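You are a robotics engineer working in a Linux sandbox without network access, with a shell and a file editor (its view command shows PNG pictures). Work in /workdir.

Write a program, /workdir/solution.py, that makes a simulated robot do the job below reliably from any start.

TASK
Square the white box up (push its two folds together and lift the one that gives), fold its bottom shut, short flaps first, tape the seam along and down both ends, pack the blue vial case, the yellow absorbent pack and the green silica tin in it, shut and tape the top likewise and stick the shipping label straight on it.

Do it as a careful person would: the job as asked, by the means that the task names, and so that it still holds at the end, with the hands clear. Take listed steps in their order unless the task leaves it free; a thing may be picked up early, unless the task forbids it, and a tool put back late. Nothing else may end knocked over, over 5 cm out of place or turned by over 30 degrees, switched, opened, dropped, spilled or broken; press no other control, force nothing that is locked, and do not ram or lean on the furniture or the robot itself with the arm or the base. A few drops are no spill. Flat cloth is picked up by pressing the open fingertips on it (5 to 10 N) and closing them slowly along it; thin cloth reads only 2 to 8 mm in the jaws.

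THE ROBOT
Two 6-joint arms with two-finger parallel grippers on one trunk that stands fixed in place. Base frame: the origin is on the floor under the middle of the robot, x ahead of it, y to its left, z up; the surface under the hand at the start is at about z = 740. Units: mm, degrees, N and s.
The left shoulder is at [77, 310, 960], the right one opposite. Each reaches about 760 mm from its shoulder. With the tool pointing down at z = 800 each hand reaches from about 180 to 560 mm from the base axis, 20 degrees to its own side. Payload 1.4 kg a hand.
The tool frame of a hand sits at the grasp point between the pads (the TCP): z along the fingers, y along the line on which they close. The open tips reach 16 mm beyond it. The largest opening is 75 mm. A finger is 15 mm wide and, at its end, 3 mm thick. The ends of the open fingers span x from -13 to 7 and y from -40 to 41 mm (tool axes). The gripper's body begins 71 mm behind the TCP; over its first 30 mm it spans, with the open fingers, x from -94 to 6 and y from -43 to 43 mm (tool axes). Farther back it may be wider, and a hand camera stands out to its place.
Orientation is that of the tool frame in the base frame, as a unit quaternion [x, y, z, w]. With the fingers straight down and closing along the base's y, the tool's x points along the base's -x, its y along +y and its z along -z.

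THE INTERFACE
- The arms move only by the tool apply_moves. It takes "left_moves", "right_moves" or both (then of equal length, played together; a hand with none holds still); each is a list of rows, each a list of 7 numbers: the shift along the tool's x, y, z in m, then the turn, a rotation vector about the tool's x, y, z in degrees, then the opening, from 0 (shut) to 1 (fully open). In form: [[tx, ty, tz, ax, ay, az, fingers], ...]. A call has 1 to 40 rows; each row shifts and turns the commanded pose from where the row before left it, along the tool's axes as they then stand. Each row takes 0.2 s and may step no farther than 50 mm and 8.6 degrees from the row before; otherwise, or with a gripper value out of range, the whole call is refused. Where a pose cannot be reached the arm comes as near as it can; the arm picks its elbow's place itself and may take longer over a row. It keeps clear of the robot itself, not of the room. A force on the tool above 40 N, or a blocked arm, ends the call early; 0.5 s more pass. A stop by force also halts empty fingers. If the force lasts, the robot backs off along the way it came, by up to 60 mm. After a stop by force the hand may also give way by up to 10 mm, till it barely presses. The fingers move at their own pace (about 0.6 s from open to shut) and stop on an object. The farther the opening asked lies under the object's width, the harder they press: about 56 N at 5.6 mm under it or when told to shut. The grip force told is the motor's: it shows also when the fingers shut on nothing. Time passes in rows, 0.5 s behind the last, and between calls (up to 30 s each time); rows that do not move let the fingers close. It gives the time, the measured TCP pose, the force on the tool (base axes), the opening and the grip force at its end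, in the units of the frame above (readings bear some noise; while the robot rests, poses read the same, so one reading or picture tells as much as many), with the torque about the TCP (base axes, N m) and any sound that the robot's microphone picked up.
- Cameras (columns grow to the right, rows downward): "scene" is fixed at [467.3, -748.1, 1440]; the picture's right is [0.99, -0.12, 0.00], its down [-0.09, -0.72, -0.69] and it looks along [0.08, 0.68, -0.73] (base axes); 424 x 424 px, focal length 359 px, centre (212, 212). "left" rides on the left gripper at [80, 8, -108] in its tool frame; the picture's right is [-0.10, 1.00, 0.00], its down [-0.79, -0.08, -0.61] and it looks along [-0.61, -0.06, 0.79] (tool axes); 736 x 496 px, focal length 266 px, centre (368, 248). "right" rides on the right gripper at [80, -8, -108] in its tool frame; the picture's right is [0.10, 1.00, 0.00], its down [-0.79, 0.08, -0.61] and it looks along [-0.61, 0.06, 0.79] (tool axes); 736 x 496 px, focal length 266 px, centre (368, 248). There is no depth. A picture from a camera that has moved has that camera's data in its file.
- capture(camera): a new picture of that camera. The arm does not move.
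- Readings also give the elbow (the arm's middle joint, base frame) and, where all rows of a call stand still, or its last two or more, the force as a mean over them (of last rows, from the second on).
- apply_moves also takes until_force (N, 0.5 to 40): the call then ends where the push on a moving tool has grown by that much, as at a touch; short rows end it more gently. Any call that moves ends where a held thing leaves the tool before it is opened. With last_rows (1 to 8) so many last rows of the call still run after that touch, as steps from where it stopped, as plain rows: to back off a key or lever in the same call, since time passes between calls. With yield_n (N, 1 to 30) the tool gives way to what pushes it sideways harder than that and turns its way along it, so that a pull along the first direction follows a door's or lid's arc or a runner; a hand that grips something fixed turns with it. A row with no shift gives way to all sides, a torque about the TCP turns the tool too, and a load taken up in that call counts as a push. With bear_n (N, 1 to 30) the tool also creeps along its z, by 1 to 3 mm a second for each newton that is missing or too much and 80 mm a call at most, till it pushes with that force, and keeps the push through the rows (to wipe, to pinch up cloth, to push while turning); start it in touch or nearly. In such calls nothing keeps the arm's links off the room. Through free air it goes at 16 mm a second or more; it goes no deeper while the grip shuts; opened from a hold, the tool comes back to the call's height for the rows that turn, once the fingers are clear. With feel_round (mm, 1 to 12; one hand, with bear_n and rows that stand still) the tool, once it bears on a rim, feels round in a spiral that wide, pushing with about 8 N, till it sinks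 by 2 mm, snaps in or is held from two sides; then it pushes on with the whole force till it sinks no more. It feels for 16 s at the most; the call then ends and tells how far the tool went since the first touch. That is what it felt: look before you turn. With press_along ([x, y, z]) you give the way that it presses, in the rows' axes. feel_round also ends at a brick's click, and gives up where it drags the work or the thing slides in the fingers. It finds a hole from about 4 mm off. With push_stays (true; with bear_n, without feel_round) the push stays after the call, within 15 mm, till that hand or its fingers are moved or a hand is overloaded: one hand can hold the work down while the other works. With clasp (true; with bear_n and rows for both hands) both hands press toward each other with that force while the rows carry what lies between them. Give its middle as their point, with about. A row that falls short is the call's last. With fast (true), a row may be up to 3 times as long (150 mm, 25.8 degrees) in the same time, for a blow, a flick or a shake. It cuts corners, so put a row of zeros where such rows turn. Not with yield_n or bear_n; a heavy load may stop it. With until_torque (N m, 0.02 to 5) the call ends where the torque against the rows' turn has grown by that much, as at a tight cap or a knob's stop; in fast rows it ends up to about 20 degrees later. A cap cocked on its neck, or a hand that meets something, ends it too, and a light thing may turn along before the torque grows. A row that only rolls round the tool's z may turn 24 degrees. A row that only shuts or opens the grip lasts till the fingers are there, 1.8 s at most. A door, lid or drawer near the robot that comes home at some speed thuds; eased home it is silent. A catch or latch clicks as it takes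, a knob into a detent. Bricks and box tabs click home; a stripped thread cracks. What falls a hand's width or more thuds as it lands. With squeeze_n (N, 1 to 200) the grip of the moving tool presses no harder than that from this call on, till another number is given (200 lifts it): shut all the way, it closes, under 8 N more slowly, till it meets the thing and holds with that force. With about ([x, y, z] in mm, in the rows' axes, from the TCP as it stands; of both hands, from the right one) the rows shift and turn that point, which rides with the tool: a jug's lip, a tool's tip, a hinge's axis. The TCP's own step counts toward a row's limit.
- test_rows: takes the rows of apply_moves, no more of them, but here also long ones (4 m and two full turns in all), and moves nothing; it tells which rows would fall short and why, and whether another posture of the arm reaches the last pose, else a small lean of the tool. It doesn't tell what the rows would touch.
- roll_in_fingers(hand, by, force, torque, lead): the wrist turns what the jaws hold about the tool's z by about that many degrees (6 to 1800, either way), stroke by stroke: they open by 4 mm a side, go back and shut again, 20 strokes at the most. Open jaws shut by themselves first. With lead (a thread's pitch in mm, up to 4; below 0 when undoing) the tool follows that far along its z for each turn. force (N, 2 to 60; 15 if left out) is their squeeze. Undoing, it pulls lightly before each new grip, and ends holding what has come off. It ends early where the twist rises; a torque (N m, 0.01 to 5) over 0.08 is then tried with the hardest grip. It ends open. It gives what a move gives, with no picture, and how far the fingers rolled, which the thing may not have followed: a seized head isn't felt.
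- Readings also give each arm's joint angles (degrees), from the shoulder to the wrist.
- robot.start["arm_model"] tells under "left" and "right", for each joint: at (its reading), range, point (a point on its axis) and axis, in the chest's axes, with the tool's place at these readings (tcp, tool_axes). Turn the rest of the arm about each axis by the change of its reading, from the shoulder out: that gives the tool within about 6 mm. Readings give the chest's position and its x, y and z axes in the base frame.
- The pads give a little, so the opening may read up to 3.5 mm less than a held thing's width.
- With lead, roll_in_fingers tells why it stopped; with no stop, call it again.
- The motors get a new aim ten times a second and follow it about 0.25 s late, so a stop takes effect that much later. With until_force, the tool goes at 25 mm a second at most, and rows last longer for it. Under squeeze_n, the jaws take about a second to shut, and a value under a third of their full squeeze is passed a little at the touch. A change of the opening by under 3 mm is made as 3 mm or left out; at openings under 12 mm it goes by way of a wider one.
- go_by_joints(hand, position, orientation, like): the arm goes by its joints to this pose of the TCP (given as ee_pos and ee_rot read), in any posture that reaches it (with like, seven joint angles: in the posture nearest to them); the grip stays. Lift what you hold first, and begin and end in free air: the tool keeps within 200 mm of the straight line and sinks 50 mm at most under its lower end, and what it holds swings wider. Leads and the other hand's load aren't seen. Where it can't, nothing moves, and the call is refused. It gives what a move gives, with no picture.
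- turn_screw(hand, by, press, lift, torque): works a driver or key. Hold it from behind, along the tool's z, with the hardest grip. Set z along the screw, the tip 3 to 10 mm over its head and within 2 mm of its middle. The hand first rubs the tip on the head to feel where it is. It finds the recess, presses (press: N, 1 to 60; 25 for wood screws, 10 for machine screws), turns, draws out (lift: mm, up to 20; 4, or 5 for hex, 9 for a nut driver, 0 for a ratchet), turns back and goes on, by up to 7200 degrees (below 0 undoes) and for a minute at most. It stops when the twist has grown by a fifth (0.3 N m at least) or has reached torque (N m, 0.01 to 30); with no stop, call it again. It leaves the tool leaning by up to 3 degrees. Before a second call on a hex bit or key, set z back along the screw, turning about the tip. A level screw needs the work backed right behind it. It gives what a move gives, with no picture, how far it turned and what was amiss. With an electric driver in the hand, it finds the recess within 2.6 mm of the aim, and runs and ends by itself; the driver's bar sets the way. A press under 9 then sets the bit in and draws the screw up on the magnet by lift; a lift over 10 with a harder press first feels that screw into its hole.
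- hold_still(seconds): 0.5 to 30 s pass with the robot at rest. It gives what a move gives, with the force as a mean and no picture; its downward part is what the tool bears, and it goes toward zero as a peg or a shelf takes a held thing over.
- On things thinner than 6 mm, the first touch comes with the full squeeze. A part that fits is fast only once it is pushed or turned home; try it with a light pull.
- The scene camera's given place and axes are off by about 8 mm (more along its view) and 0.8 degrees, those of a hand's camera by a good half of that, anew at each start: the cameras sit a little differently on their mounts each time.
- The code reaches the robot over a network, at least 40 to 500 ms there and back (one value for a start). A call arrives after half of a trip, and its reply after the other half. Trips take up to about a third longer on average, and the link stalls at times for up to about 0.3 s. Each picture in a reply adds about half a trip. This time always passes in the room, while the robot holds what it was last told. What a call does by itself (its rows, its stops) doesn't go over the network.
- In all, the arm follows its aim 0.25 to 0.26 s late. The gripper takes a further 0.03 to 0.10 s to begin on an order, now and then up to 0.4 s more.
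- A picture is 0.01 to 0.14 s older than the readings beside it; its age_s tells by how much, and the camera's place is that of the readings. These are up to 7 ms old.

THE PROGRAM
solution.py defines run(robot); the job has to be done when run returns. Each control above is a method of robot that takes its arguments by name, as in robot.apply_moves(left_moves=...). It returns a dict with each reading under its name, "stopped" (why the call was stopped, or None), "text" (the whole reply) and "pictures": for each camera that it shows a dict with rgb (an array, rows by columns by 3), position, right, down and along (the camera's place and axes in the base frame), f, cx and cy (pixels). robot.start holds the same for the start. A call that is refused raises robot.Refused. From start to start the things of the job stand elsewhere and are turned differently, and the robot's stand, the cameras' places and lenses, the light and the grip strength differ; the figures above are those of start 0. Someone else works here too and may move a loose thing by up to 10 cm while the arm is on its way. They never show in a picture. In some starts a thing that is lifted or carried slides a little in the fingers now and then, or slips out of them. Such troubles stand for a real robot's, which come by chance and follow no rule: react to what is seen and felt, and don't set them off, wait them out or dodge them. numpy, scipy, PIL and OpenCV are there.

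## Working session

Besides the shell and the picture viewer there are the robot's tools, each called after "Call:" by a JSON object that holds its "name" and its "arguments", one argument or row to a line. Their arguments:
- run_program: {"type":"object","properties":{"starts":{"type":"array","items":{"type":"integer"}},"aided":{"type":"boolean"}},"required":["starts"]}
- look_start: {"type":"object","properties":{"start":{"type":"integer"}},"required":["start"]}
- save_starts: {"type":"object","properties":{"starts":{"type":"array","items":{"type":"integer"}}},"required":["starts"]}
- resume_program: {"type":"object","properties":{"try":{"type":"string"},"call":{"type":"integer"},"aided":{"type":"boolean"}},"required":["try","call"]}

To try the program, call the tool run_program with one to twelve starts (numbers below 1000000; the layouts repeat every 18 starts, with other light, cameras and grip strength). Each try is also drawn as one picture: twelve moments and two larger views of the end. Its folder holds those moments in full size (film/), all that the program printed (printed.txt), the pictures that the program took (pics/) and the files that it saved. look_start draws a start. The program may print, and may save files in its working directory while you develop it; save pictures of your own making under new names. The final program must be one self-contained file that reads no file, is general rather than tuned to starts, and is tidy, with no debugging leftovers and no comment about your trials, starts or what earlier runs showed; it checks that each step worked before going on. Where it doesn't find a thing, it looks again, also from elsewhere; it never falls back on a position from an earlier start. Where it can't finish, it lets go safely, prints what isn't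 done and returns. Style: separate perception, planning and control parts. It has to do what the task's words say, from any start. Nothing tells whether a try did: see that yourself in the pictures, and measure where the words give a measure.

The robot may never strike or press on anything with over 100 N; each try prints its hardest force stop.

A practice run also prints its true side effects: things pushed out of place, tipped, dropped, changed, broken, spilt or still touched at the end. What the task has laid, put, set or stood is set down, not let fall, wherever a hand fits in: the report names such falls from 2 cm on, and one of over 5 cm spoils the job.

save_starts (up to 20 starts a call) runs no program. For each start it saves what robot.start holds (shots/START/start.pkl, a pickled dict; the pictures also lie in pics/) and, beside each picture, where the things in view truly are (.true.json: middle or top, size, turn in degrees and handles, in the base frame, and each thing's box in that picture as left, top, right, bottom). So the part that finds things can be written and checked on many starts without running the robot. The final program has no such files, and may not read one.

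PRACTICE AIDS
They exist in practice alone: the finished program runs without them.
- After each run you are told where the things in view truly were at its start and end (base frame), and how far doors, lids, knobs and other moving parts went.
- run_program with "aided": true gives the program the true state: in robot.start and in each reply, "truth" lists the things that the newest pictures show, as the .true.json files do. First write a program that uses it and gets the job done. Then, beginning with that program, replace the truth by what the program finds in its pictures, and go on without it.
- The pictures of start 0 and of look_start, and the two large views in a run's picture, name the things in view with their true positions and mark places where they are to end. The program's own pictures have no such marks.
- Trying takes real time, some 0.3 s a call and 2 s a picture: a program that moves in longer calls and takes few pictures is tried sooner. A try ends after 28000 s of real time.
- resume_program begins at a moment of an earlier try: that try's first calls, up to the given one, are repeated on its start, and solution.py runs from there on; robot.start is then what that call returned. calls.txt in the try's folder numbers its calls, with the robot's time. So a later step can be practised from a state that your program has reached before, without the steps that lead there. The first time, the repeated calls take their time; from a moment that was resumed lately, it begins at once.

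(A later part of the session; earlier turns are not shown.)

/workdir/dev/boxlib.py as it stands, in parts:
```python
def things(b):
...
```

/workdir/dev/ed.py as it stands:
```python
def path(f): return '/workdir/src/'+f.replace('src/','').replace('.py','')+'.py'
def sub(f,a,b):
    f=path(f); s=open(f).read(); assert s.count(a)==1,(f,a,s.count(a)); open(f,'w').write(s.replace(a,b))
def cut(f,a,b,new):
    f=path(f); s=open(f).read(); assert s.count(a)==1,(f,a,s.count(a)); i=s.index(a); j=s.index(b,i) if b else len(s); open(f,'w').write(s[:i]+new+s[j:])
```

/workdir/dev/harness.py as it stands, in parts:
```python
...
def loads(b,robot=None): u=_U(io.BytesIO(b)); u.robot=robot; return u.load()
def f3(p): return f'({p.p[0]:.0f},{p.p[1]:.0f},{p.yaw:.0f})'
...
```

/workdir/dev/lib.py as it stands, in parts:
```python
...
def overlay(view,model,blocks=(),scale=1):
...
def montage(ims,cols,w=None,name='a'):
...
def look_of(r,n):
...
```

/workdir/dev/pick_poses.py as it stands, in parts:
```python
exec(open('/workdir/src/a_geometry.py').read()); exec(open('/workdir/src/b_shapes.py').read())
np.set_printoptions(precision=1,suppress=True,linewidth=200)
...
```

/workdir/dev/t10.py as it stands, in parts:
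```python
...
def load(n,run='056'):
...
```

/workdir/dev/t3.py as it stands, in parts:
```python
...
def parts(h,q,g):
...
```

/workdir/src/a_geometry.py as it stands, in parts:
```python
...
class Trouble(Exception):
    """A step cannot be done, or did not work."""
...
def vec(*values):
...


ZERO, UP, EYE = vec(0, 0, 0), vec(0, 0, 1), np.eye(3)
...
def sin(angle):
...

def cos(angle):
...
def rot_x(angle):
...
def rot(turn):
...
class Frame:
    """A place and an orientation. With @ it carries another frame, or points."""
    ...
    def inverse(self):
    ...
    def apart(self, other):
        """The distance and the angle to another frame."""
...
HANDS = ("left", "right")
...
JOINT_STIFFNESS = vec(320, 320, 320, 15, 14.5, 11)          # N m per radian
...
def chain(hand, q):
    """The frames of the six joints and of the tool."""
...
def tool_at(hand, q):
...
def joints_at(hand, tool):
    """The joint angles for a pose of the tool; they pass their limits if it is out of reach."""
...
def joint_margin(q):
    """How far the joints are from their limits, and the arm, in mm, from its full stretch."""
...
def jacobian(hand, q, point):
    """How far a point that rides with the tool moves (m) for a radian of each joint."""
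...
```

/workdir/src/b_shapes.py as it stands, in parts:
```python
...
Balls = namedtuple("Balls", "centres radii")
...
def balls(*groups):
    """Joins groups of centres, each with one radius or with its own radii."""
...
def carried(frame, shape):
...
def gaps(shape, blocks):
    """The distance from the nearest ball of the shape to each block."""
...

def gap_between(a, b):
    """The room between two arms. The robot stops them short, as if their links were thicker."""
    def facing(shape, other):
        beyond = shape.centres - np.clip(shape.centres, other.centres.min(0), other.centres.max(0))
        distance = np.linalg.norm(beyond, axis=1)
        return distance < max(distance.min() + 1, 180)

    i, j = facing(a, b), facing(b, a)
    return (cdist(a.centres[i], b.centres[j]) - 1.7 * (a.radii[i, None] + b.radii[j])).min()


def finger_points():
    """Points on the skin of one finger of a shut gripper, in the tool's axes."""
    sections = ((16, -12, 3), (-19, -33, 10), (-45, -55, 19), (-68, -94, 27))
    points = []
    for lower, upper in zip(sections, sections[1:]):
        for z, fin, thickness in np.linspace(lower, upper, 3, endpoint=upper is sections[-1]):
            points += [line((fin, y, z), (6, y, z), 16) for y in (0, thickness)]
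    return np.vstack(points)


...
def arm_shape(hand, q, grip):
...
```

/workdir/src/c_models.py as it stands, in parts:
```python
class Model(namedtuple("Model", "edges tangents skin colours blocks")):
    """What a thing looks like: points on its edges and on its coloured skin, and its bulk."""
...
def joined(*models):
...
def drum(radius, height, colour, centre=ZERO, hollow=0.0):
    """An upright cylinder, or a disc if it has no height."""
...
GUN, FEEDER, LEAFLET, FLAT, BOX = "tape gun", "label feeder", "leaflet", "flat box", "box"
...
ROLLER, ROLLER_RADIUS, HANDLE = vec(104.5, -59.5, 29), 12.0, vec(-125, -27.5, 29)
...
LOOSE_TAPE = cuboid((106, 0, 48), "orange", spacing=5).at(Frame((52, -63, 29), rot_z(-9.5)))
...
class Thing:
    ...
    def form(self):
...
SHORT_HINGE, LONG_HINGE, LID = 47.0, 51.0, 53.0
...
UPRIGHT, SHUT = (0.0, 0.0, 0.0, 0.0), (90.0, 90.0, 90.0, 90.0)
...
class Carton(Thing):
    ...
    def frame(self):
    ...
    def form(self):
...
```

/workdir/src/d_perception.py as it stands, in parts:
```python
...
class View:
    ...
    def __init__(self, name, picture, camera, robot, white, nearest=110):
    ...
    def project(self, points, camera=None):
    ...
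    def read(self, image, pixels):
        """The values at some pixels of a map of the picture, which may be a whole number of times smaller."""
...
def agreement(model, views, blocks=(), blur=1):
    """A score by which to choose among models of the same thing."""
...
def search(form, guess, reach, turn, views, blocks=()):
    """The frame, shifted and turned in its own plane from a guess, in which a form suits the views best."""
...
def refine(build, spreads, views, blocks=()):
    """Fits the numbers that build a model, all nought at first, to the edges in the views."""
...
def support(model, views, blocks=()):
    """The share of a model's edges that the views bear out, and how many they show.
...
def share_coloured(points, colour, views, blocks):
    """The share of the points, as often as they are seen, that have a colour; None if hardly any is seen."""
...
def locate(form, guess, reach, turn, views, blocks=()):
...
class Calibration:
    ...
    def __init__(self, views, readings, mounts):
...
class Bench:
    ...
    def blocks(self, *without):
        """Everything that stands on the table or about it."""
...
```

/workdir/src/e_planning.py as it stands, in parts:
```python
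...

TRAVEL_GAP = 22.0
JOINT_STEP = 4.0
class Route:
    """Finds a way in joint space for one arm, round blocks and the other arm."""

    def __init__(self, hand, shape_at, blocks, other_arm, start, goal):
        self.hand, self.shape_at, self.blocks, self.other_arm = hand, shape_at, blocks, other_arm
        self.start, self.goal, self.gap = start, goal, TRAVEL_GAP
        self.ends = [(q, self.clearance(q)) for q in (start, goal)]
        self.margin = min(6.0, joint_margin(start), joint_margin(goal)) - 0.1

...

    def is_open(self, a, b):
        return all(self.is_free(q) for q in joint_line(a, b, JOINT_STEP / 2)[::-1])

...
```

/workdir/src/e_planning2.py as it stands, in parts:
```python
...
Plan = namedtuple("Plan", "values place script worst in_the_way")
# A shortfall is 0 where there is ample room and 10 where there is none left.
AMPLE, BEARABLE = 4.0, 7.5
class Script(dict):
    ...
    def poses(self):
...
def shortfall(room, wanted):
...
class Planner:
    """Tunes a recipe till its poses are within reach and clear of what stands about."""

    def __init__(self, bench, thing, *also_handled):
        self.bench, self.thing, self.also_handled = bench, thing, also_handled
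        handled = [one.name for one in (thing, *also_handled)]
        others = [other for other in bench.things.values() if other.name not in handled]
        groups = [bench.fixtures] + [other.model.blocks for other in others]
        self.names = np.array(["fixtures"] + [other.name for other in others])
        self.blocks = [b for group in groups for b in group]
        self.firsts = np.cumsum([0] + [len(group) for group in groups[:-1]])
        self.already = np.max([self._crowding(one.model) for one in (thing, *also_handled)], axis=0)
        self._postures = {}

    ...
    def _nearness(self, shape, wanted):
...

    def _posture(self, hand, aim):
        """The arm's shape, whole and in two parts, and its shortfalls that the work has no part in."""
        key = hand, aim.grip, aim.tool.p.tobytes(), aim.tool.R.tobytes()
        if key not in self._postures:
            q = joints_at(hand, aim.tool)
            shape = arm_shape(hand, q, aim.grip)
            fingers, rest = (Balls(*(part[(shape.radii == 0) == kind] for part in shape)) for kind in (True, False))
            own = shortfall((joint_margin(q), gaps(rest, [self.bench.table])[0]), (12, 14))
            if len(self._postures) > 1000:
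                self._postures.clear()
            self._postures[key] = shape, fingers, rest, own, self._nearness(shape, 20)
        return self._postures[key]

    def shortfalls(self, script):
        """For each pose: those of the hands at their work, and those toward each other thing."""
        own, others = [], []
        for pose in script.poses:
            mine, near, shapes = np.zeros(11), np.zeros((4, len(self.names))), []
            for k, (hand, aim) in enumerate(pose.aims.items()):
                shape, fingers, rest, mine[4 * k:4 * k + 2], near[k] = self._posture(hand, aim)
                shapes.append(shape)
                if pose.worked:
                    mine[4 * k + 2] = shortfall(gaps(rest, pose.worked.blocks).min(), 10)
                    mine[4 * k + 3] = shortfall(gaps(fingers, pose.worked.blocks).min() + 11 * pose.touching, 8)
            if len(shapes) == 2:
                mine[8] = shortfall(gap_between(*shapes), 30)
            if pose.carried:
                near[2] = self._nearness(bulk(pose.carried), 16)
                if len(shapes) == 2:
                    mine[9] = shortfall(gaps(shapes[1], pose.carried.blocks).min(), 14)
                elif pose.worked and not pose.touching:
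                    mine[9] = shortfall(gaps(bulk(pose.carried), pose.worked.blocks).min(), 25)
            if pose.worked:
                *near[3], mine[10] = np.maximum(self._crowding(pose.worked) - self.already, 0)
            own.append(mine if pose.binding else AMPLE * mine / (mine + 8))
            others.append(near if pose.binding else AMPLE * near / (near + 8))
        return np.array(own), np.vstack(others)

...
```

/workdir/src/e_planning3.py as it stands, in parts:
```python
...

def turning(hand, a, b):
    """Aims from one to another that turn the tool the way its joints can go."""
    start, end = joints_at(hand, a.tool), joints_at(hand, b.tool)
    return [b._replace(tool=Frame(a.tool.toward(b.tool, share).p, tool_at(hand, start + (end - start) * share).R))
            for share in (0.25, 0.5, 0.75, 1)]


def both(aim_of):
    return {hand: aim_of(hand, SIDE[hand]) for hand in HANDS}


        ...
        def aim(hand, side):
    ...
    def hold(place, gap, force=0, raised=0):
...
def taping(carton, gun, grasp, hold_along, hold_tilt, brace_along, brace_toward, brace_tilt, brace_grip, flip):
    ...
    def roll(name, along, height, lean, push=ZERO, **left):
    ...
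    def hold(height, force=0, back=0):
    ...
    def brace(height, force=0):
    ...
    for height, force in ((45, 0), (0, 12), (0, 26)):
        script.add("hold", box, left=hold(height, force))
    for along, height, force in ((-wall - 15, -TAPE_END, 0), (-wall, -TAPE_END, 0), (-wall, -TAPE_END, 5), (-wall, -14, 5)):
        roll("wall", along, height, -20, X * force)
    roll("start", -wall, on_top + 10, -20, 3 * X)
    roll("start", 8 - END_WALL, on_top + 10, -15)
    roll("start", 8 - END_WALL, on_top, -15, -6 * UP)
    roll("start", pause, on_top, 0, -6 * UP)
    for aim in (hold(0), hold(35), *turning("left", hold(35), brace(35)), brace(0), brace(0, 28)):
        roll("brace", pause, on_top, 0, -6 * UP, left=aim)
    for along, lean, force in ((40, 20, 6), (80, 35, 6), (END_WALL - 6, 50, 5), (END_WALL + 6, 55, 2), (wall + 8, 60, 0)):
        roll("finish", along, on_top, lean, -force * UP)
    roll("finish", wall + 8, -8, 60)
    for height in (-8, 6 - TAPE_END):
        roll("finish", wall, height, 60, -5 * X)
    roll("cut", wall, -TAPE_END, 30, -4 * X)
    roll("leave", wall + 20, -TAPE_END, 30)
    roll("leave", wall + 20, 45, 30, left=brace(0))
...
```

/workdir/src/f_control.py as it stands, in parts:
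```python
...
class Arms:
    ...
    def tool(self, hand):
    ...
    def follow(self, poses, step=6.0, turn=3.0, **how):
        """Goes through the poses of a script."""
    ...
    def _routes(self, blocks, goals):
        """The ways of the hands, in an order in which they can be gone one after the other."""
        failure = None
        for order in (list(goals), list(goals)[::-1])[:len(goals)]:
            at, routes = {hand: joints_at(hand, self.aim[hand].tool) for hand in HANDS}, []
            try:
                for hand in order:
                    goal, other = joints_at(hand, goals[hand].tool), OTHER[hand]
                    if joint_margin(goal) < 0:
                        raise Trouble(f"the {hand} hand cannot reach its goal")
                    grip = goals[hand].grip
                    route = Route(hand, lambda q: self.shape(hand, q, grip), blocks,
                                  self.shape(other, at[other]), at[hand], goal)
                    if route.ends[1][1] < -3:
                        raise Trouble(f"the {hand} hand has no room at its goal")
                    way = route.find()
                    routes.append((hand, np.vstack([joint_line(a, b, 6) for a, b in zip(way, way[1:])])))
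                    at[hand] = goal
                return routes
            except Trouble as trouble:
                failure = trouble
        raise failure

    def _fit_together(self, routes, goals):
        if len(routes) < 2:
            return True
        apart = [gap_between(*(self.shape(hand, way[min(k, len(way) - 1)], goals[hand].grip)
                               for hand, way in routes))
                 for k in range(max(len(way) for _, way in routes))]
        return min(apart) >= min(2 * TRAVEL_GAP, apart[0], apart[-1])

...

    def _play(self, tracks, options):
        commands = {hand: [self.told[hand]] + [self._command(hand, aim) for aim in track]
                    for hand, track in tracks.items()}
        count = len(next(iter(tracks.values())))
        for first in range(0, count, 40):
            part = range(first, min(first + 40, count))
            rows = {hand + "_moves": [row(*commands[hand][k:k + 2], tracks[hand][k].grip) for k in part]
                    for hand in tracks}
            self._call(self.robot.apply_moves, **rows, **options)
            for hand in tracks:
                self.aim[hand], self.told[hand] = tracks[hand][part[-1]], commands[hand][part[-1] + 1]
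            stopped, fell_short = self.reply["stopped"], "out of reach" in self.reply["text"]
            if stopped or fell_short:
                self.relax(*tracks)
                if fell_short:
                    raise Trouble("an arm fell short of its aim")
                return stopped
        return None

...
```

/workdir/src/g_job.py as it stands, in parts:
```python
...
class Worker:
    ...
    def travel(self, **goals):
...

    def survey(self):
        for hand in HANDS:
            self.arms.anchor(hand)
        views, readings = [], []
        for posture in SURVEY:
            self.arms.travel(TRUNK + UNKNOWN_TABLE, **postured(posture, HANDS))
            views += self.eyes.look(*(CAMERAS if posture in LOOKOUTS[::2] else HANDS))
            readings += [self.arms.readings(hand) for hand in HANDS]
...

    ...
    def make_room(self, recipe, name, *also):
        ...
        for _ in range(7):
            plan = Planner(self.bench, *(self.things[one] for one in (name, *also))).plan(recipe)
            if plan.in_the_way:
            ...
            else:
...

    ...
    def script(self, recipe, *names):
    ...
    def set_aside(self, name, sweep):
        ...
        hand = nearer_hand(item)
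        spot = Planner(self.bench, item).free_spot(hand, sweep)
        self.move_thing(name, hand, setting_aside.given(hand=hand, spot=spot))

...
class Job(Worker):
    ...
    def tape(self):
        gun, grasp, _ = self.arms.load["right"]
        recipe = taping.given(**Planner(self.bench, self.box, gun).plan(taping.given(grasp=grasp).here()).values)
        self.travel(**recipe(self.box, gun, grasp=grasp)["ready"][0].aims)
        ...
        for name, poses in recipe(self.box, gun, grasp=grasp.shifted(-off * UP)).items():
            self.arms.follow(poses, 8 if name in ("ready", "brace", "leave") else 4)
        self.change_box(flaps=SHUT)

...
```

```bash
cd /workdir && export OMP_NUM_THREADS=1 && cat > dev/t.py <<'E'
from ed import *
cut('b_shapes','def gap_between','def finger_points','''def gap_between(a, b):
    """The room between two arms, with an allowance that grows with the thickness of their parts."""
    def facing(shape, other):
        low, high = (other.centres.T - other.radii).min(1), (other.centres.T + other.radii).max(1)
        distance = np.linalg.norm(shape.centres - np.clip(shape.centres, low, high), axis=1) - shape.radii
        return distance < max(distance.min() + 1, 80)

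    i, j = facing(a, b), facing(b, a)
    radii = a.radii[i, None] + b.radii[j]
    return (cdist(a.centres[i], b.centres[j]) - radii - np.minimum(0.3 * radii, 12)).min()


''')
open(path('b_shapes'),'a').write('''

def guarded(hand, q, shape):
    """An arm's shape with the room round its elbow and wrist that the robot keeps the other arm out of."""
    frames = chain(hand, q)
    return balls(shape, (frames[2] @ vec(-60, 0, 0), 110), (frames[4] @ vec(-72, 0, 0), 40))
''')
sub('e_planning','''TRAVEL_GAP = 22.0''','''
def told_joints(hand, aim, offsets, burden=0.0):
    """The joint angles to command so that the tool is at its aim and pushes as it should."""
    q = joints_at(hand, aim.tool)
    torque = burden + (jacobian(hand, q, aim.tool @ aim.at).T @ aim.push if aim.push.any() else 0)
    return q - offsets + np.degrees(torque / JOINT_STIFFNESS)


TRAVEL_GAP = 22.0''')
cut('e_planning','    def __init__(self, hand, shape_at','    def is_open','''    def __init__(self, hand, offsets, shape_at, blocks, other_arm, start, goal):
        self.hand, self.offsets, self.shape_at = hand, offsets, shape_at
        self.blocks, self.other_arm = blocks, other_arm
        self.start, self.goal, self.gap = start, goal, TRAVEL_GAP
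        self.ends = [(q, self.clearance(q)) for q in (start, goal)]
        self.margin = min(5.0, joint_margin(start - offsets), joint_margin(goal - offsets)) - 0.1

    def clearance(self, q):
        shape = self.shape_at(q)
        return min(gaps(shape, self.blocks).min(), gap_between(guarded(self.hand, q, shape), self.other_arm))

    def is_free(self, q):
        """Near its two ends the way may lie as close to things as the ends themselves do."""
        needed = min(self.gap, *(gap - 2 + self.gap / 60 * np.abs(q - end).max() for end, gap in self.ends))
        return joint_margin(q - self.offsets) >= self.margin and joint_margin(q) > 0 and self.clearance(q) >= needed

''')
sub('e_planning2','''    def __init__(self, bench, thing, *also_handled):
        self.bench, self.thing, self.also_handled = bench, thing, also_handled
''','''    def __init__(self, bench, offsets, thing, *also_handled):
        self.bench, self.offsets, self.thing, self.also_handled = bench, offsets, thing, also_handled
''')
cut('e_planning2','    def _posture','            if pose.carried:','''    def _posture(self, hand, aim):
        key = hand, aim.grip, aim.tool.p.tobytes(), aim.tool.R.tobytes(), aim.push.tobytes()
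        if key not in self._postures:
            if len(self._postures) > 1000:
                self._postures.clear()
            q, told = joints_at(hand, aim.tool), told_joints(hand, aim, self.offsets[hand])
            shape = arm_shape(hand, q, aim.grip)
            fingers, rest = (Balls(*(part[(shape.radii == 0) == kind] for part in shape)) for kind in (True, False))
            margin = min(joint_margin(q), joint_margin(told) + 1)
            self._postures[key] = Posture(
                shape, fingers, rest, guarded(hand, told, arm_shape(hand, told, aim.grip)),
                shortfall((margin, gaps(rest, [self.bench.table])[0]), (12, 14)), self._nearness(shape, 20))
        return self._postures[key]

    def shortfalls(self, script):
        """For each pose: those of the hands at their work, and those toward each other thing."""
        own, others = [], []
        for pose in script.poses:
            mine, near = np.zeros(11), np.zeros((4, len(self.names)))
            arms = [self._posture(hand, aim) for hand, aim in pose.aims.items()]
            for k, arm in enumerate(arms):
                mine[4 * k:4 * k + 2], near[k] = arm.strain, arm.nearness
                if pose.worked:
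                    mine[4 * k + 2] = shortfall(gaps(arm.rest, pose.worked.blocks).min(), 10)
                    mine[4 * k + 3] = shortfall(gaps(arm.fingers, pose.worked.blocks).min() + 11 * pose.touching, 8)
            if len(arms) == 2:
                room = gap_between(arms[0].as_told, arms[1].as_told)
                mine[8] = shortfall(min(room, gap_between(arms[0].shape, arms[1].shape)) if room < 70 else room, 30)
''')
sub('e_planning2','''                if len(shapes) == 2:
                    mine[9] = shortfall(gaps(shapes[1], pose.carried.blocks).min(), 14)''','''                if len(arms) == 2:
                    mine[9] = shortfall(gaps(arms[1].shape, pose.carried.blocks).min(), 14)''')
sub('e_planning2','''# A shortfall is 0''','''# An arm's shape: whole, in two parts, and as the robot takes it to be; its shortfalls toward
# its joints' limits and the table, and those toward the things that stand about.
Posture = namedtuple("Posture", "shape fingers rest as_told strain nearness")
# A shortfall is 0''')
sub('f_control','''                    route = Route(hand, lambda q: self.shape(hand, q, grip), blocks,
                                  self.shape(other, at[other]), at[hand], goal)''','''                    route = Route(hand, self.offsets[hand], partial(self.shape, hand, grip=grip), blocks,
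                                  guarded(other, at[other], self.shape(other, at[other])), at[hand], goal)''')
cut('f_control','        apart = [gap_between','    def _play','''        apart = []
        for k in range(max(len(way) for _, way in routes)):
            at = {hand: way[min(k, len(way) - 1)] for hand, way in routes}
            apart.append(gap_between(*(guarded(hand, q, self.shape(hand, q, goals[hand].grip)) for hand, q in at.items())))
        return min(apart) >= min(2 * TRAVEL_GAP, apart[0], apart[-1])

    def _command(self, hand, aim):
        """The pose to tell the robot for an aim."""
        burden = 0.0
        if self.load[hand]:
            _, grasp, weight = self.load[hand]
            burden = jacobian(hand, joints_at(hand, aim.tool), (aim.tool @ grasp.inverse).p)[2] * weight
        q = told_joints(hand, aim, self.offsets[hand], burden)
        if joint_margin(q) < 0:
            raise Trouble(f"the {hand} hand cannot reach {aim.tool.p.round()}")
        return tool_at(hand, q)

''')
sub('g_job','''    def survey(self):''','''    def planner(self, *things):
        return Planner(self.bench, self.arms.offsets, *things)

    def survey(self):''')
sub('g_job','Planner(self.bench, *(self.things[one] for one in (name, *also)))','self.planner(*(self.things[one] for one in (name, *also)))')
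sub('g_job','Planner(self.bench, item)','self.planner(item)')
sub('g_job','Planner(self.bench, self.box, gun)','self.planner(self.box, gun)')
cut('e_planning3','def turning','def both','')
sub('e_planning3','''    for aim in (hold(0), hold(35), *turning("left", hold(35), brace(35)), brace(0), brace(0, 28)):
        roll("brace", pause, on_top, 0, -6 * UP, left=aim)''','''    for name, aim in (("let go", hold(0)), ("let go", hold(35)), ("swap", brace(35)),
                      ("brace", brace(0)), ("brace", brace(0, 28))):
        roll(name, pause, on_top, 0, -6 * UP, left=aim)''')
sub('g_job','''            self.arms.follow(poses, 8 if name in ("ready", "brace", "leave") else 4)''','''            if name == "swap":
                self.arms.travel(self.bench.blocks(BOX) + poses[0].worked.blocks, left=poses[0].aims["left"])
            else:
                self.arms.follow(poses, 8 if name in ("ready", "let go", "brace", "leave") else 4)''')
E
PYTHONPATH=dev python dev/t.py && cat > dev/t.py <<'E'
import pickle,re,sys,glob
sys.path.insert(0,'dev')
from lib import *
B,OK=pickle.load(open('/tmp/selfc.pkl','rb'))
def G(q,g): return gap_between(*(guarded(h,q[h],arm_shape(h,q[h],g[h])) for h in HANDS))
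g=np.array([G({k:(a[k]+b[k])/2 for k in a},g) for a,b,h,g,_ in B])
print(np.percentile(g,[0,5,25,50,75,90,95,98,100]).round())
o=look_of('092_start5',250); print([v.name for v in o['views']])
ims=[]
for n in (249,250,264,265,279,280):
    try:
        o=look_of('092_start5',n); print(n,[v.name for v in o['views']],o['load']['right'] and o['load']['right'].grasp.p)
    except Exception as e: print(n,e)
E
python dev/t.py; ls runs/092_start5 | head -30
```

```text
[-50. -39. -25. -19. -12.  -5.   4.   8.  10.]
['right']
249 ['left'] [-85.5 -27.5  21. ]
250 ['right'] [-85.5 -27.5  21. ]
264 ['left'] [-85.5 -27.5  21. ]
265 ['right'] [-85.5 -27.5  21. ]
279 ['left'] [-85.5 -27.5  21. ]
280 ['right'] [-85.5 -27.5  21. ]
calls.txt
cp_err.pkl
film
film.png
log.txt
look249.pkl
look250.pkl
look258.pkl
look264.pkl
look265.pkl
look273.pkl
look279.pkl
look280.pkl
look288.pkl
moves.txt
pics
printed.txt
rows.pkl
solution.py
```

```bash
cd /workdir && export OMP_NUM_THREADS=1 && cat > dev/t.py <<'E'
import pickle,re,sys,glob
sys.path.insert(0,'dev')
from lib import *
ims=[]
for n in (250,265,249,264):
    o=look_of('092_start5',n); v=o['views'][0]; L=o['load']['right']; v.nearest=30
    held=o['tools']['right']@L.grasp.inverse
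    im=overlay(v,joined(L.thing.form,LOOSE_TAPE).at(held)); ims.append(im)
montage(ims,2)
E
python dev/t.py
```

```text
(no output)
```

View /workdir/v/a.png

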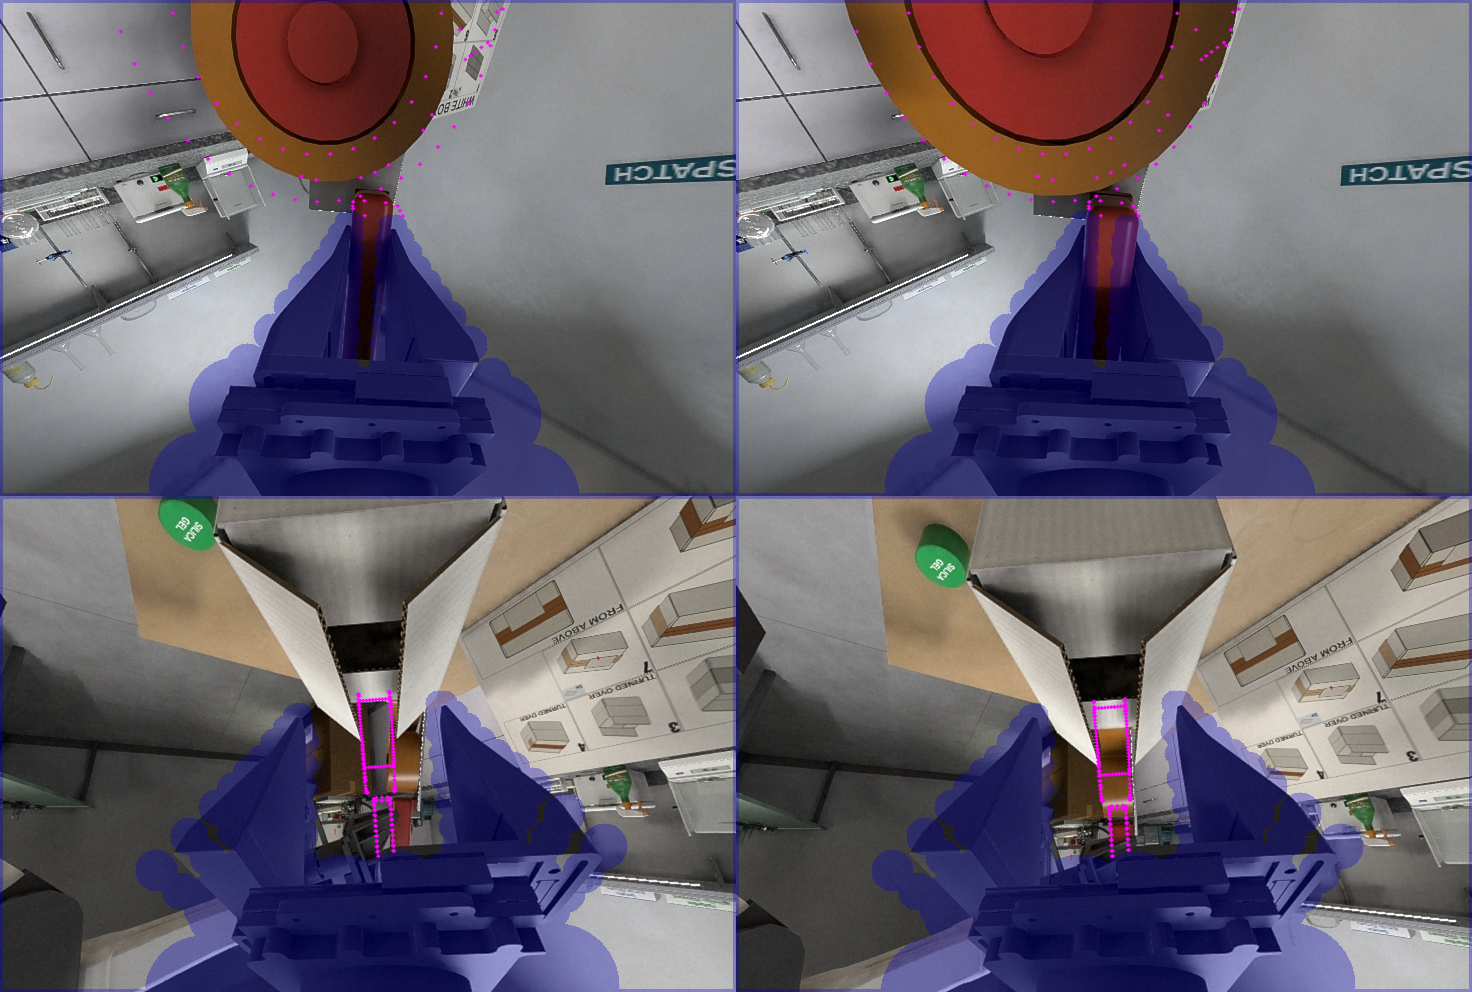

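```bash
cd /workdir && export OMP_NUM_THREADS=1 && cat > dev/t.py <<'E'
import pickle,re,sys,glob
sys.path.insert(0,'dev')
from lib import *
def ring(r,z): return drum(r,0,'red',(0,0,z))._replace(blocks=[])
def circ(r,z,n=60):
    a=np.linspace(0,360,n,endpoint=False); P=np.column_stack([cos(a),sin(a),0*a])
    return Model(P*r+UP*z,np.cross(UP,P),np.zeros((0,3)),np.array([],str),[])
ims=[]
for n,z0 in ((250,-22),(265,0),(280,0)):
    o=look_of('092_start5',n); v=o['views'][0]; L=o['load']['right']; v.nearest=30
    tool=o['tools']['right']; held=tool@L.grasp.inverse
    m=circ(54,54)
    best=max(((x,y,z) for x in range(-30,31,2) for y in range(-6,7,2) for z in range(-40,10,2)),key=lambda s:agreement(joined(m,circ(38.5,54)).at(held@Frame(s)),[v],(),2))
    h=held@Frame(best)
    def build(x): return joined(circ(54,54),circ(39.5+x[5],54),circ(37.5+x[6],54)).at(h@Frame(x[:3],rot((x[3],x[4],0))))
    x=refine(build,(5,5,5,3,3,1,1),[v])
    h=h@Frame(x[:3],rot((x[3],x[4],0))); print(n,best,x,(held.inverse@h).p)
    # rectified top
    g=np.stack(np.meshgrid(np.arange(-75,75,.33),np.arange(-75,75,.33)),-1); P=h@np.dstack([g,g[...,0]*0+54])
    im=cv2.remap(v.rgb[:,:,::-1],v.project(P)[0].astype(np.float32),None,cv2.INTER_LINEAR)
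    for r in (16,38,54): cv2.circle(im,(227,227),int(r*3.03),(255,255,0),1)
    ims.append(im)
montage(ims,3)
E
python dev/t.py
```

```text
250 (2, 0, -40) [-2.8  0.1  1.6 -0.6  2.7 -1.6  0.3] [ -0.8   0.1 -38.4]
265 (4, 0, 4) [-1.9 -0.4 -2.2 -0.7  0.9 -1.5 -1.3] [ 2.1 -0.4  1.8]
280 (4, 0, 0) [-0.2 -0.2  1.8  0.   0.6 -1.5  0.4] [ 3.8 -0.2  1.8]
```

View /workdir/v/a.png

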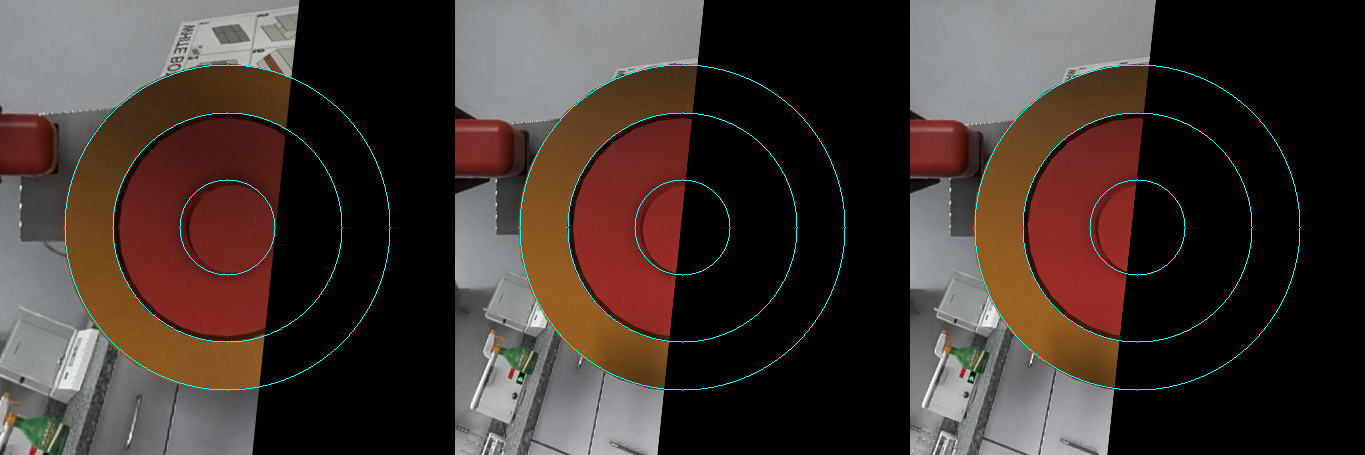

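```bash
cd /workdir && export OMP_NUM_THREADS=1 && cat > dev/t.py <<'E'
import pickle,re,sys,glob
sys.path.insert(0,'dev')
from lib import *
ims=[]
for n in (250,265,280):
    o=look_of('092_start5',n); v=o['views'][0]; L=o['load']['right']; v.nearest=30
    tool=o['tools']['right']; held=tool@L.grasp.inverse
    J=tool@Frame(ZERO,rot_x(90)); form=L.thing.form.at(J.inverse@held)
    for reach,turn in ((0,0),(15,10),(35,28),(45,35)):
        f=locate(form,J,reach,turn,[v]); d=J.inverse@f
        print(n,reach,f3(d),np.round(support(form.at(f),[v]),2),round(agreement(form.at(f),[v]),1),((held.inverse@f@J.inverse@held)@np.array([ZERO,ROLLER])-[ZERO,ROLLER]).round().tolist())
    ims.append(overlay(v,form.at(f))[:300,100:636])
montage(ims,3)
E
python dev/t.py
```

```text
250 0 (2,-4,1) [ 0.5 51. ] 3.0 [[0.0, -0.0, 3.0], [1.0, -0.0, 1.0]]
250 15 (-8,24,9) [ 0.9 72. ] 44.9 [[-6.0, -0.0, -38.0], [-3.0, -0.0, -55.0]]
250 35 (-9,25,8) [ 0.9 70. ] 48.8 [[-6.0, -0.0, -38.0], [-3.0, -0.0, -53.0]]
250 45 (-9,25,8) [ 0.9 70. ] 48.6 [[-6.0, -0.0, -38.0], [-3.0, -0.0, -53.0]]
265 0 (3,-2,1) [ 0.8 53. ] 36.2 [[2.0, 0.0, 2.0], [2.0, 0.0, -0.0]]
265 15 (2,-8,6) [ 0.8 52. ] 35.7 [[-3.0, 0.0, 0.0], [-0.0, -0.0, -11.0]]
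265 35 (2,-8,6) [ 0.8 52. ] 35.8 [[-3.0, 0.0, -0.0], [-0.0, 0.0, -11.0]]
265 45 (1,-14,11) [ 0.8 53. ] 35.3 [[-8.0, 0.0, -2.0], [-4.0, -0.0, -22.0]]
280 0 (2,-2,1) [ 0.5 53. ] 17.6 [[1.0, 0.0, 1.0], [2.0, -0.0, -2.0]]
280 15 (3,-7,5) [ 0.8 55. ] 35.8 [[-1.0, -0.0, -0.0], [2.0, -0.0, -10.0]]
280 35 (4,-1,1) [ 0.8 54. ] 35.7 [[4.0, -0.0, 2.0], [4.0, -0.0, 1.0]]
280 45 (3,-6,5) [ 0.8 55. ] 35.3 [[-0.0, 0.0, -0.0], [2.0, 0.0, -10.0]]
```

View /workdir/v/a.png

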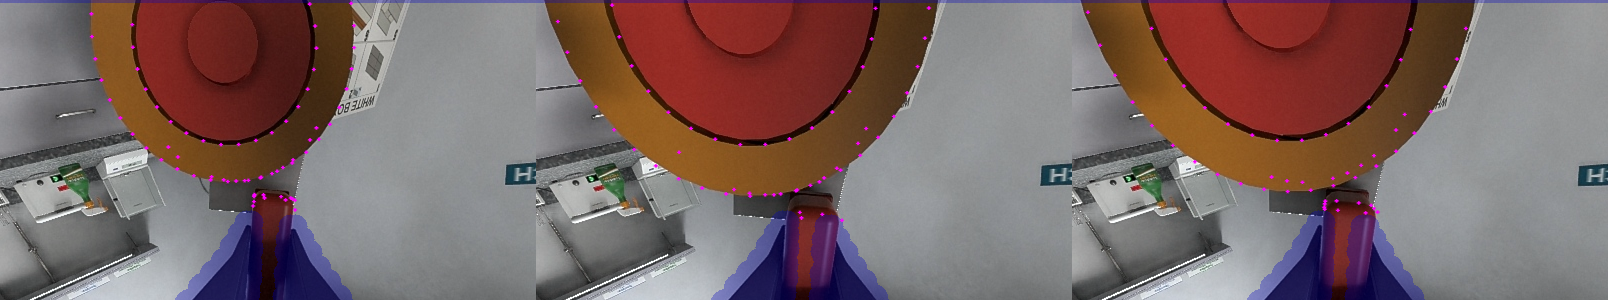

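```bash
cd /workdir && python - <<'E'
import glob,re,numpy as np,collections
G=collections.defaultdict(list)
for f in glob.glob('runs/091_*/moves.txt'):
    prev=None;k=0
    for l in open(f):
        w=l.split(); k=k+1 if w[1]==prev else 0; prev=w[1]
        if w[1] in('pick_up','put_down','carry_in','move_thing','put_back','prepare'):
            for part in l.split('|')[1:]:
                m=re.search(r'push \[([^\]]*)\] F \[([^\]]*)\] w (\S+)',part)
                G[w[1],k].append([*map(float,m.group(1).split()),*map(float,m.group(2).split())])
for k,v in sorted(G.items()):
    v=np.array(v); print(k,len(v),'push z',np.percentile(v[:,2],[0,5,50,95,100]).round(),'xy',np.percentile(np.hypot(v[:,0],v[:,1]),[50,100]).round(),'Fz',np.percentile(v[:,5],[0,50,100]).round())
E
grep -n "heard" runs/091_start0/log.txt | head -30; grep -n -B3 -A12 "A try" runs/091_start9/log.txt | cut -c1-170 | head -50
```

```text
('carry_in', 0) 17 push z [-5. -4.  0.  3.  5.] xy [1. 2.] Fz [-4.  0.  1.]
('carry_in', 1) 15 push z [-5. -5. -2.  3.  3.] xy [1. 3.] Fz [-2.  0.  1.]
('carry_in', 2) 15 push z [-6. -6. -3.  0.  1.] xy [1. 3.] Fz [0. 1. 5.]
('carry_in', 3) 15 push z [-5. -5. -2.  3.  4.] xy [0. 2.] Fz [0. 1. 2.]
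('carry_in', 4) 15 push z [-3. -3.  0.  5.  5.] xy [1. 2.] Fz [-3. -2.  1.]
('move_thing', 0) 21 push z [-3. -2.  3.  7.  8.] xy [2. 4.] Fz [-6. -3.  1.]
('pick_up', 0) 59 push z [-9. -5. -2.  1.  3.] xy [1. 3.] Fz [0. 1. 3.]
('pick_up', 1) 59 push z [-7. -4. -1.  3.  5.] xy [1. 3.] Fz [-1.  1.  4.]
('pick_up', 2) 57 push z [-2.  0.  6. 10. 12.] xy [1. 4.] Fz [-7. -5.  0.]
('prepare', 0) 491 push z [-21.  -6.   0.   5.  10.] xy [ 1. 26.] Fz [-4.  0.  8.]
('prepare', 1) 489 push z [-16.  -6.   0.   5.  11.] xy [ 1. 26.] Fz [-3.  0.  8.]
('prepare', 2) 42 push z [-15.  -9.  -1.   5.   7.] xy [ 3. 15.] Fz [-4.  1.  3.]
('prepare', 3) 30 push z [-13. -11.  -1.   4.   7.] xy [ 2. 13.] Fz [-2.  0.  3.]
('put_back', 0) 20 push z [-12. -10.   0.   5.   8.] xy [1. 7.] Fz [-5.  1.  3.]
('put_back', 1) 14 push z [0. 1. 4. 7. 9.] xy [3. 6.] Fz [-5. -4. -3.]
('put_down', 0) 38 push z [-16.  -4.   0.   5.   6.] xy [2. 7.] Fz [-4. -1. 18.]
('put_down', 1) 38 push z [-4. -3. -1.  3.  7.] xy [0. 6.] Fz [-1.  1.  3.]
('put_down', 2) 38 push z [-1. -0.  3.  6. 11.] xy [1. 9.] Fz [-3. -1.  0.]
70:  [224] heard rip, rip stopped None
71:  [225] heard rip, rip, rip stopped None
72:  [226] heard rip, rip stopped None
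73:  [229] heard rip, rip, rip, rip stopped None
74:  [230] heard rip, rip, rip stopped None
75:  [231] heard rip, rip stopped None
76:  [232] heard snap stopped None
158:  [477] heard rip, snap, rip stopped None
159:  [478] heard rip, rip, rip, rip stopped None
160:  [479] heard rip, rip stopped None
161:  [482] heard rip, rip, rip, rip stopped None
162:  [483] heard rip, rip, rip stopped None
163:  [484] heard rip, rip stopped None
164:  [485] heard snap, rip, snap stopped None
4-   square the box up
5- opening  w2.8 1s ['case', 'pack'] 
6- setting_aside  w0.0 0s  
7:A try failed, as the blue vial case is not in the fingers.
8-== r36 call 36 t=78
9-  [46] l case (614,161,-80) T (603,169,-78) z759 1s
10-  [46] at box (464,-112,-10) T (456,-104,-10) 0s
11- opening  w2.9 1s ['pack'] 
12- setting_aside  w0.0 0s  
13-  [50] t pack (430,156,-10) T (420,164,-8) z755 0s
14-  [61] t pack (432,456,-10) T (418,460,-9) z755 0s
15- opening  w2.9 0s  
16-  [65] at box (465,-113,-11) T (456,-104,-10) 0s
17-  [82] box (478,-59,79) tip90 lean6 [0,0,0,0] T (469,-50,81) z818 tip90 wall82  3s
18-== 2 call 82 t=169
19-   stand the box on end
--
114-   pack the blue vial case
115- FAIL packing (426,111,72) marg1@lift2=17 body1@lower6=13 feeder/0@take1=17
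116- FAIL setting_aside (618,161,-79) marg1@ready0=10 feeder/0@take1=20
117:A try failed, as there is no room to work on the blue vial case.
118-== r344 call 344 t=769
119-  [354] box (406,-14,90) tip0 lean0 [0,0,0,0] T (396,-6,92) z792 tip0 wall88 bb90 fb90 rb90 lb90 1s
120- FAIL packing (426,111,72) marg1@lift2=17 body1@lower6=13 feeder/0@take1=17
121- FAIL setting_aside (618,161,-79) marg1@ready0=10 feeder/0@take1=20
122:A try failed, as there is no room to work on the blue vial case.
123-== r354 call 354 t=794
124-  [364] box (404,-13,90) tip0 lean0 [0,0,0,0] T (396,-6,92) z792 tip0 wall88 fb90 rb90 1s
125- FAIL packing (426,111,72) marg1@lift2=17 body1@lower6=13 feeder/0@take1=17
126- FAIL setting_aside (618,161,-79) marg1@ready0=10 feeder/0@take1=20
127:A try failed, as there is no room to work on the blue vial case.
128-== r364 call 364 t=818
129-  [374] box (404,-14,90) tip0 lean0 [0,0,0,0] T (396,-6,92) z792 tip0 wall88 fb90 rb90 1s
130- FAIL packing (426,111,72) marg1@lift2=17 body1@lower6=13 feeder/0@take1=17
131- FAIL setting_aside (618,161,-79) marg1@ready0=10 feeder/0@take1=20
132:A try failed, as there is no room to work on the blue vial case.
133-== r374 call 374 t=841
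134-  [384] box (404,-14,90) tip0 lean0 [0,0,0,0] T (396,-6,92) z792 tip0 wall88 fb90 rb90 1s
135- FAIL packing (426,111,72) marg1@lift2=17 body1@lower6=13 feeder/0@take1=17
136- FAIL setting_aside (618,161,-79) marg1@ready0=10 feeder/0@take1=20
137:A try failed, as there is no room to work on the blue vial case.
138-ERR Trouble('5 tries in a row failed') ['persist:2356']
139-== err call 384 t=864
```

```bash
cd /workdir && export OMP_NUM_THREADS=1 && cat > dev/t.py <<'E'
import pickle,re,sys,glob,os
sys.path.insert(0,'dev')
from lib import *
top=vec(*product(range(-100,101,20),(-8,8),[LID+1]))
ends=[vec(*product([s*115],(-8,0,8),(LID-16,LID-24,LID-32))) for s in (-1,1)]
for r in sorted(glob.glob('runs/091_*'))+['runs/090_start1']:
    ns=sorted(int(f[-7:-4]) for f in glob.glob(r+'/look*.pkl')); prev=None; cnt=0
    for n in ns:
        o=loads(open(f'{r}/look{n:03d}.pkl','rb').read()); b=o['things'].get(BOX)
        st=b is not None and b.flaps==SHUT and GUN in o['things']
        cnt=cnt+1 if st else 0
        if cnt==3:
            o=look_of(r[5:],n)
            print(r[5:],n,[[None if (s:=share_coloured(b.frame@P,'orange',[v],o['bench'].blocks())) is None else round(float(s),1) for v in o['views']] for P in (top,*ends)])
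E
python dev/t.py
```

```text
091_start0 247 [[1.0, None, 1.0], [None, None, 1.0], [1.0, None, None]]
091_start0 500 [[1.0, None, 1.0], [None, None, 1.0], [1.0, None, None]]
091_start2 264 [[0.9, None, 1.0], [None, None, 1.0], [1.0, None, None]]
091_start2 562 [[1.0, None, 1.0], [None, None, 1.0], [1.0, None, None]]
091_start3 232 [[1.0, None, 1.0], [None, None, 0.0], [1.0, None, None]]
091_start3 498 [[1.0, None, 1.0], [None, None, 0.7], [1.0, None, None]]
091_start5 309 [[1.0, None, 1.0], [None, None, 1.0], [1.0, None, None]]
091_start5 586 [[1.0, None, 1.0], [None, None, 1.0], [1.0, None, None]]
091_start6 249 [[1.0, None, 1.0], [None, None, 0.6], [1.0, None, None]]
091_start6 487 [[1.0, None, 1.0], [None, None, 0.1], [1.0, None, None]]
091_start9 295 [[1.0, None, 1.0], [None, None, None], [1.0, None, 1.0]]
090_start1 213 [[1.0, None, 1.0], [None, None, 1.0], [1.0, None, None]]
090_start1 451 [[1.0, None, 1.0], [None, None, 0.8], [1.0, None, None]]
```

```bash
cd /workdir && export OMP_NUM_THREADS=1 && cat > dev/t.py <<'E'
import pickle,re,sys,glob,os
sys.path.insert(0,'dev')
from lib import *
P=vec(*product([-115],(-8,0,8),(LID-16,LID-24,LID-32)))
ims=[]
for r,n in (('091_start3',232),('091_start3',498),('091_start6',249),('091_start6',487),('091_start9',295)):
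    o=look_of(r,n); b=o['things'][BOX]; v=o['views'][2]; u=v.project(b.frame@P)[0]; c=u.mean(0).astype(int)
    im=cv2.resize(v.rgb[c[1]-35:c[1]+35,c[0]-35:c[0]+35,::-1],None,fx=4,fy=4,interpolation=cv2.INTER_CUBIC)
    for x in u: cv2.circle(im,tuple(((x-c+35.5)*4).astype(int).tolist()),1,(255,0,255),-1)
    ims.append(im)
    sm=cv2.GaussianBlur((v.rgb/v.white).astype(np.float32),(0,0),.8); H=cv2.cvtColor(sm,cv2.COLOR_RGB2HSV); print(r,n,np.median(v.read(H,u),0).round(2).tolist(),np.percentile(H[...,2],97))
montage(ims,5)
E
python dev/t.py
```

```text
091_start3 232 [24.709999084472656, 0.3799999952316284, 123.68000030517578] 218.37115
091_start3 498 [28.649999618530273, 0.5, 103.66999816894531] 218.31665
091_start6 249 [25.940000534057617, 0.47999998927116394, 97.22000122070312] 219.56685
091_start6 487 [28.0, 0.4000000059604645, 116.29000091552734] 219.44897
091_start9 295 [31.360000610351562, 0.7200000286102295, 159.64999389648438] 218.54259
```

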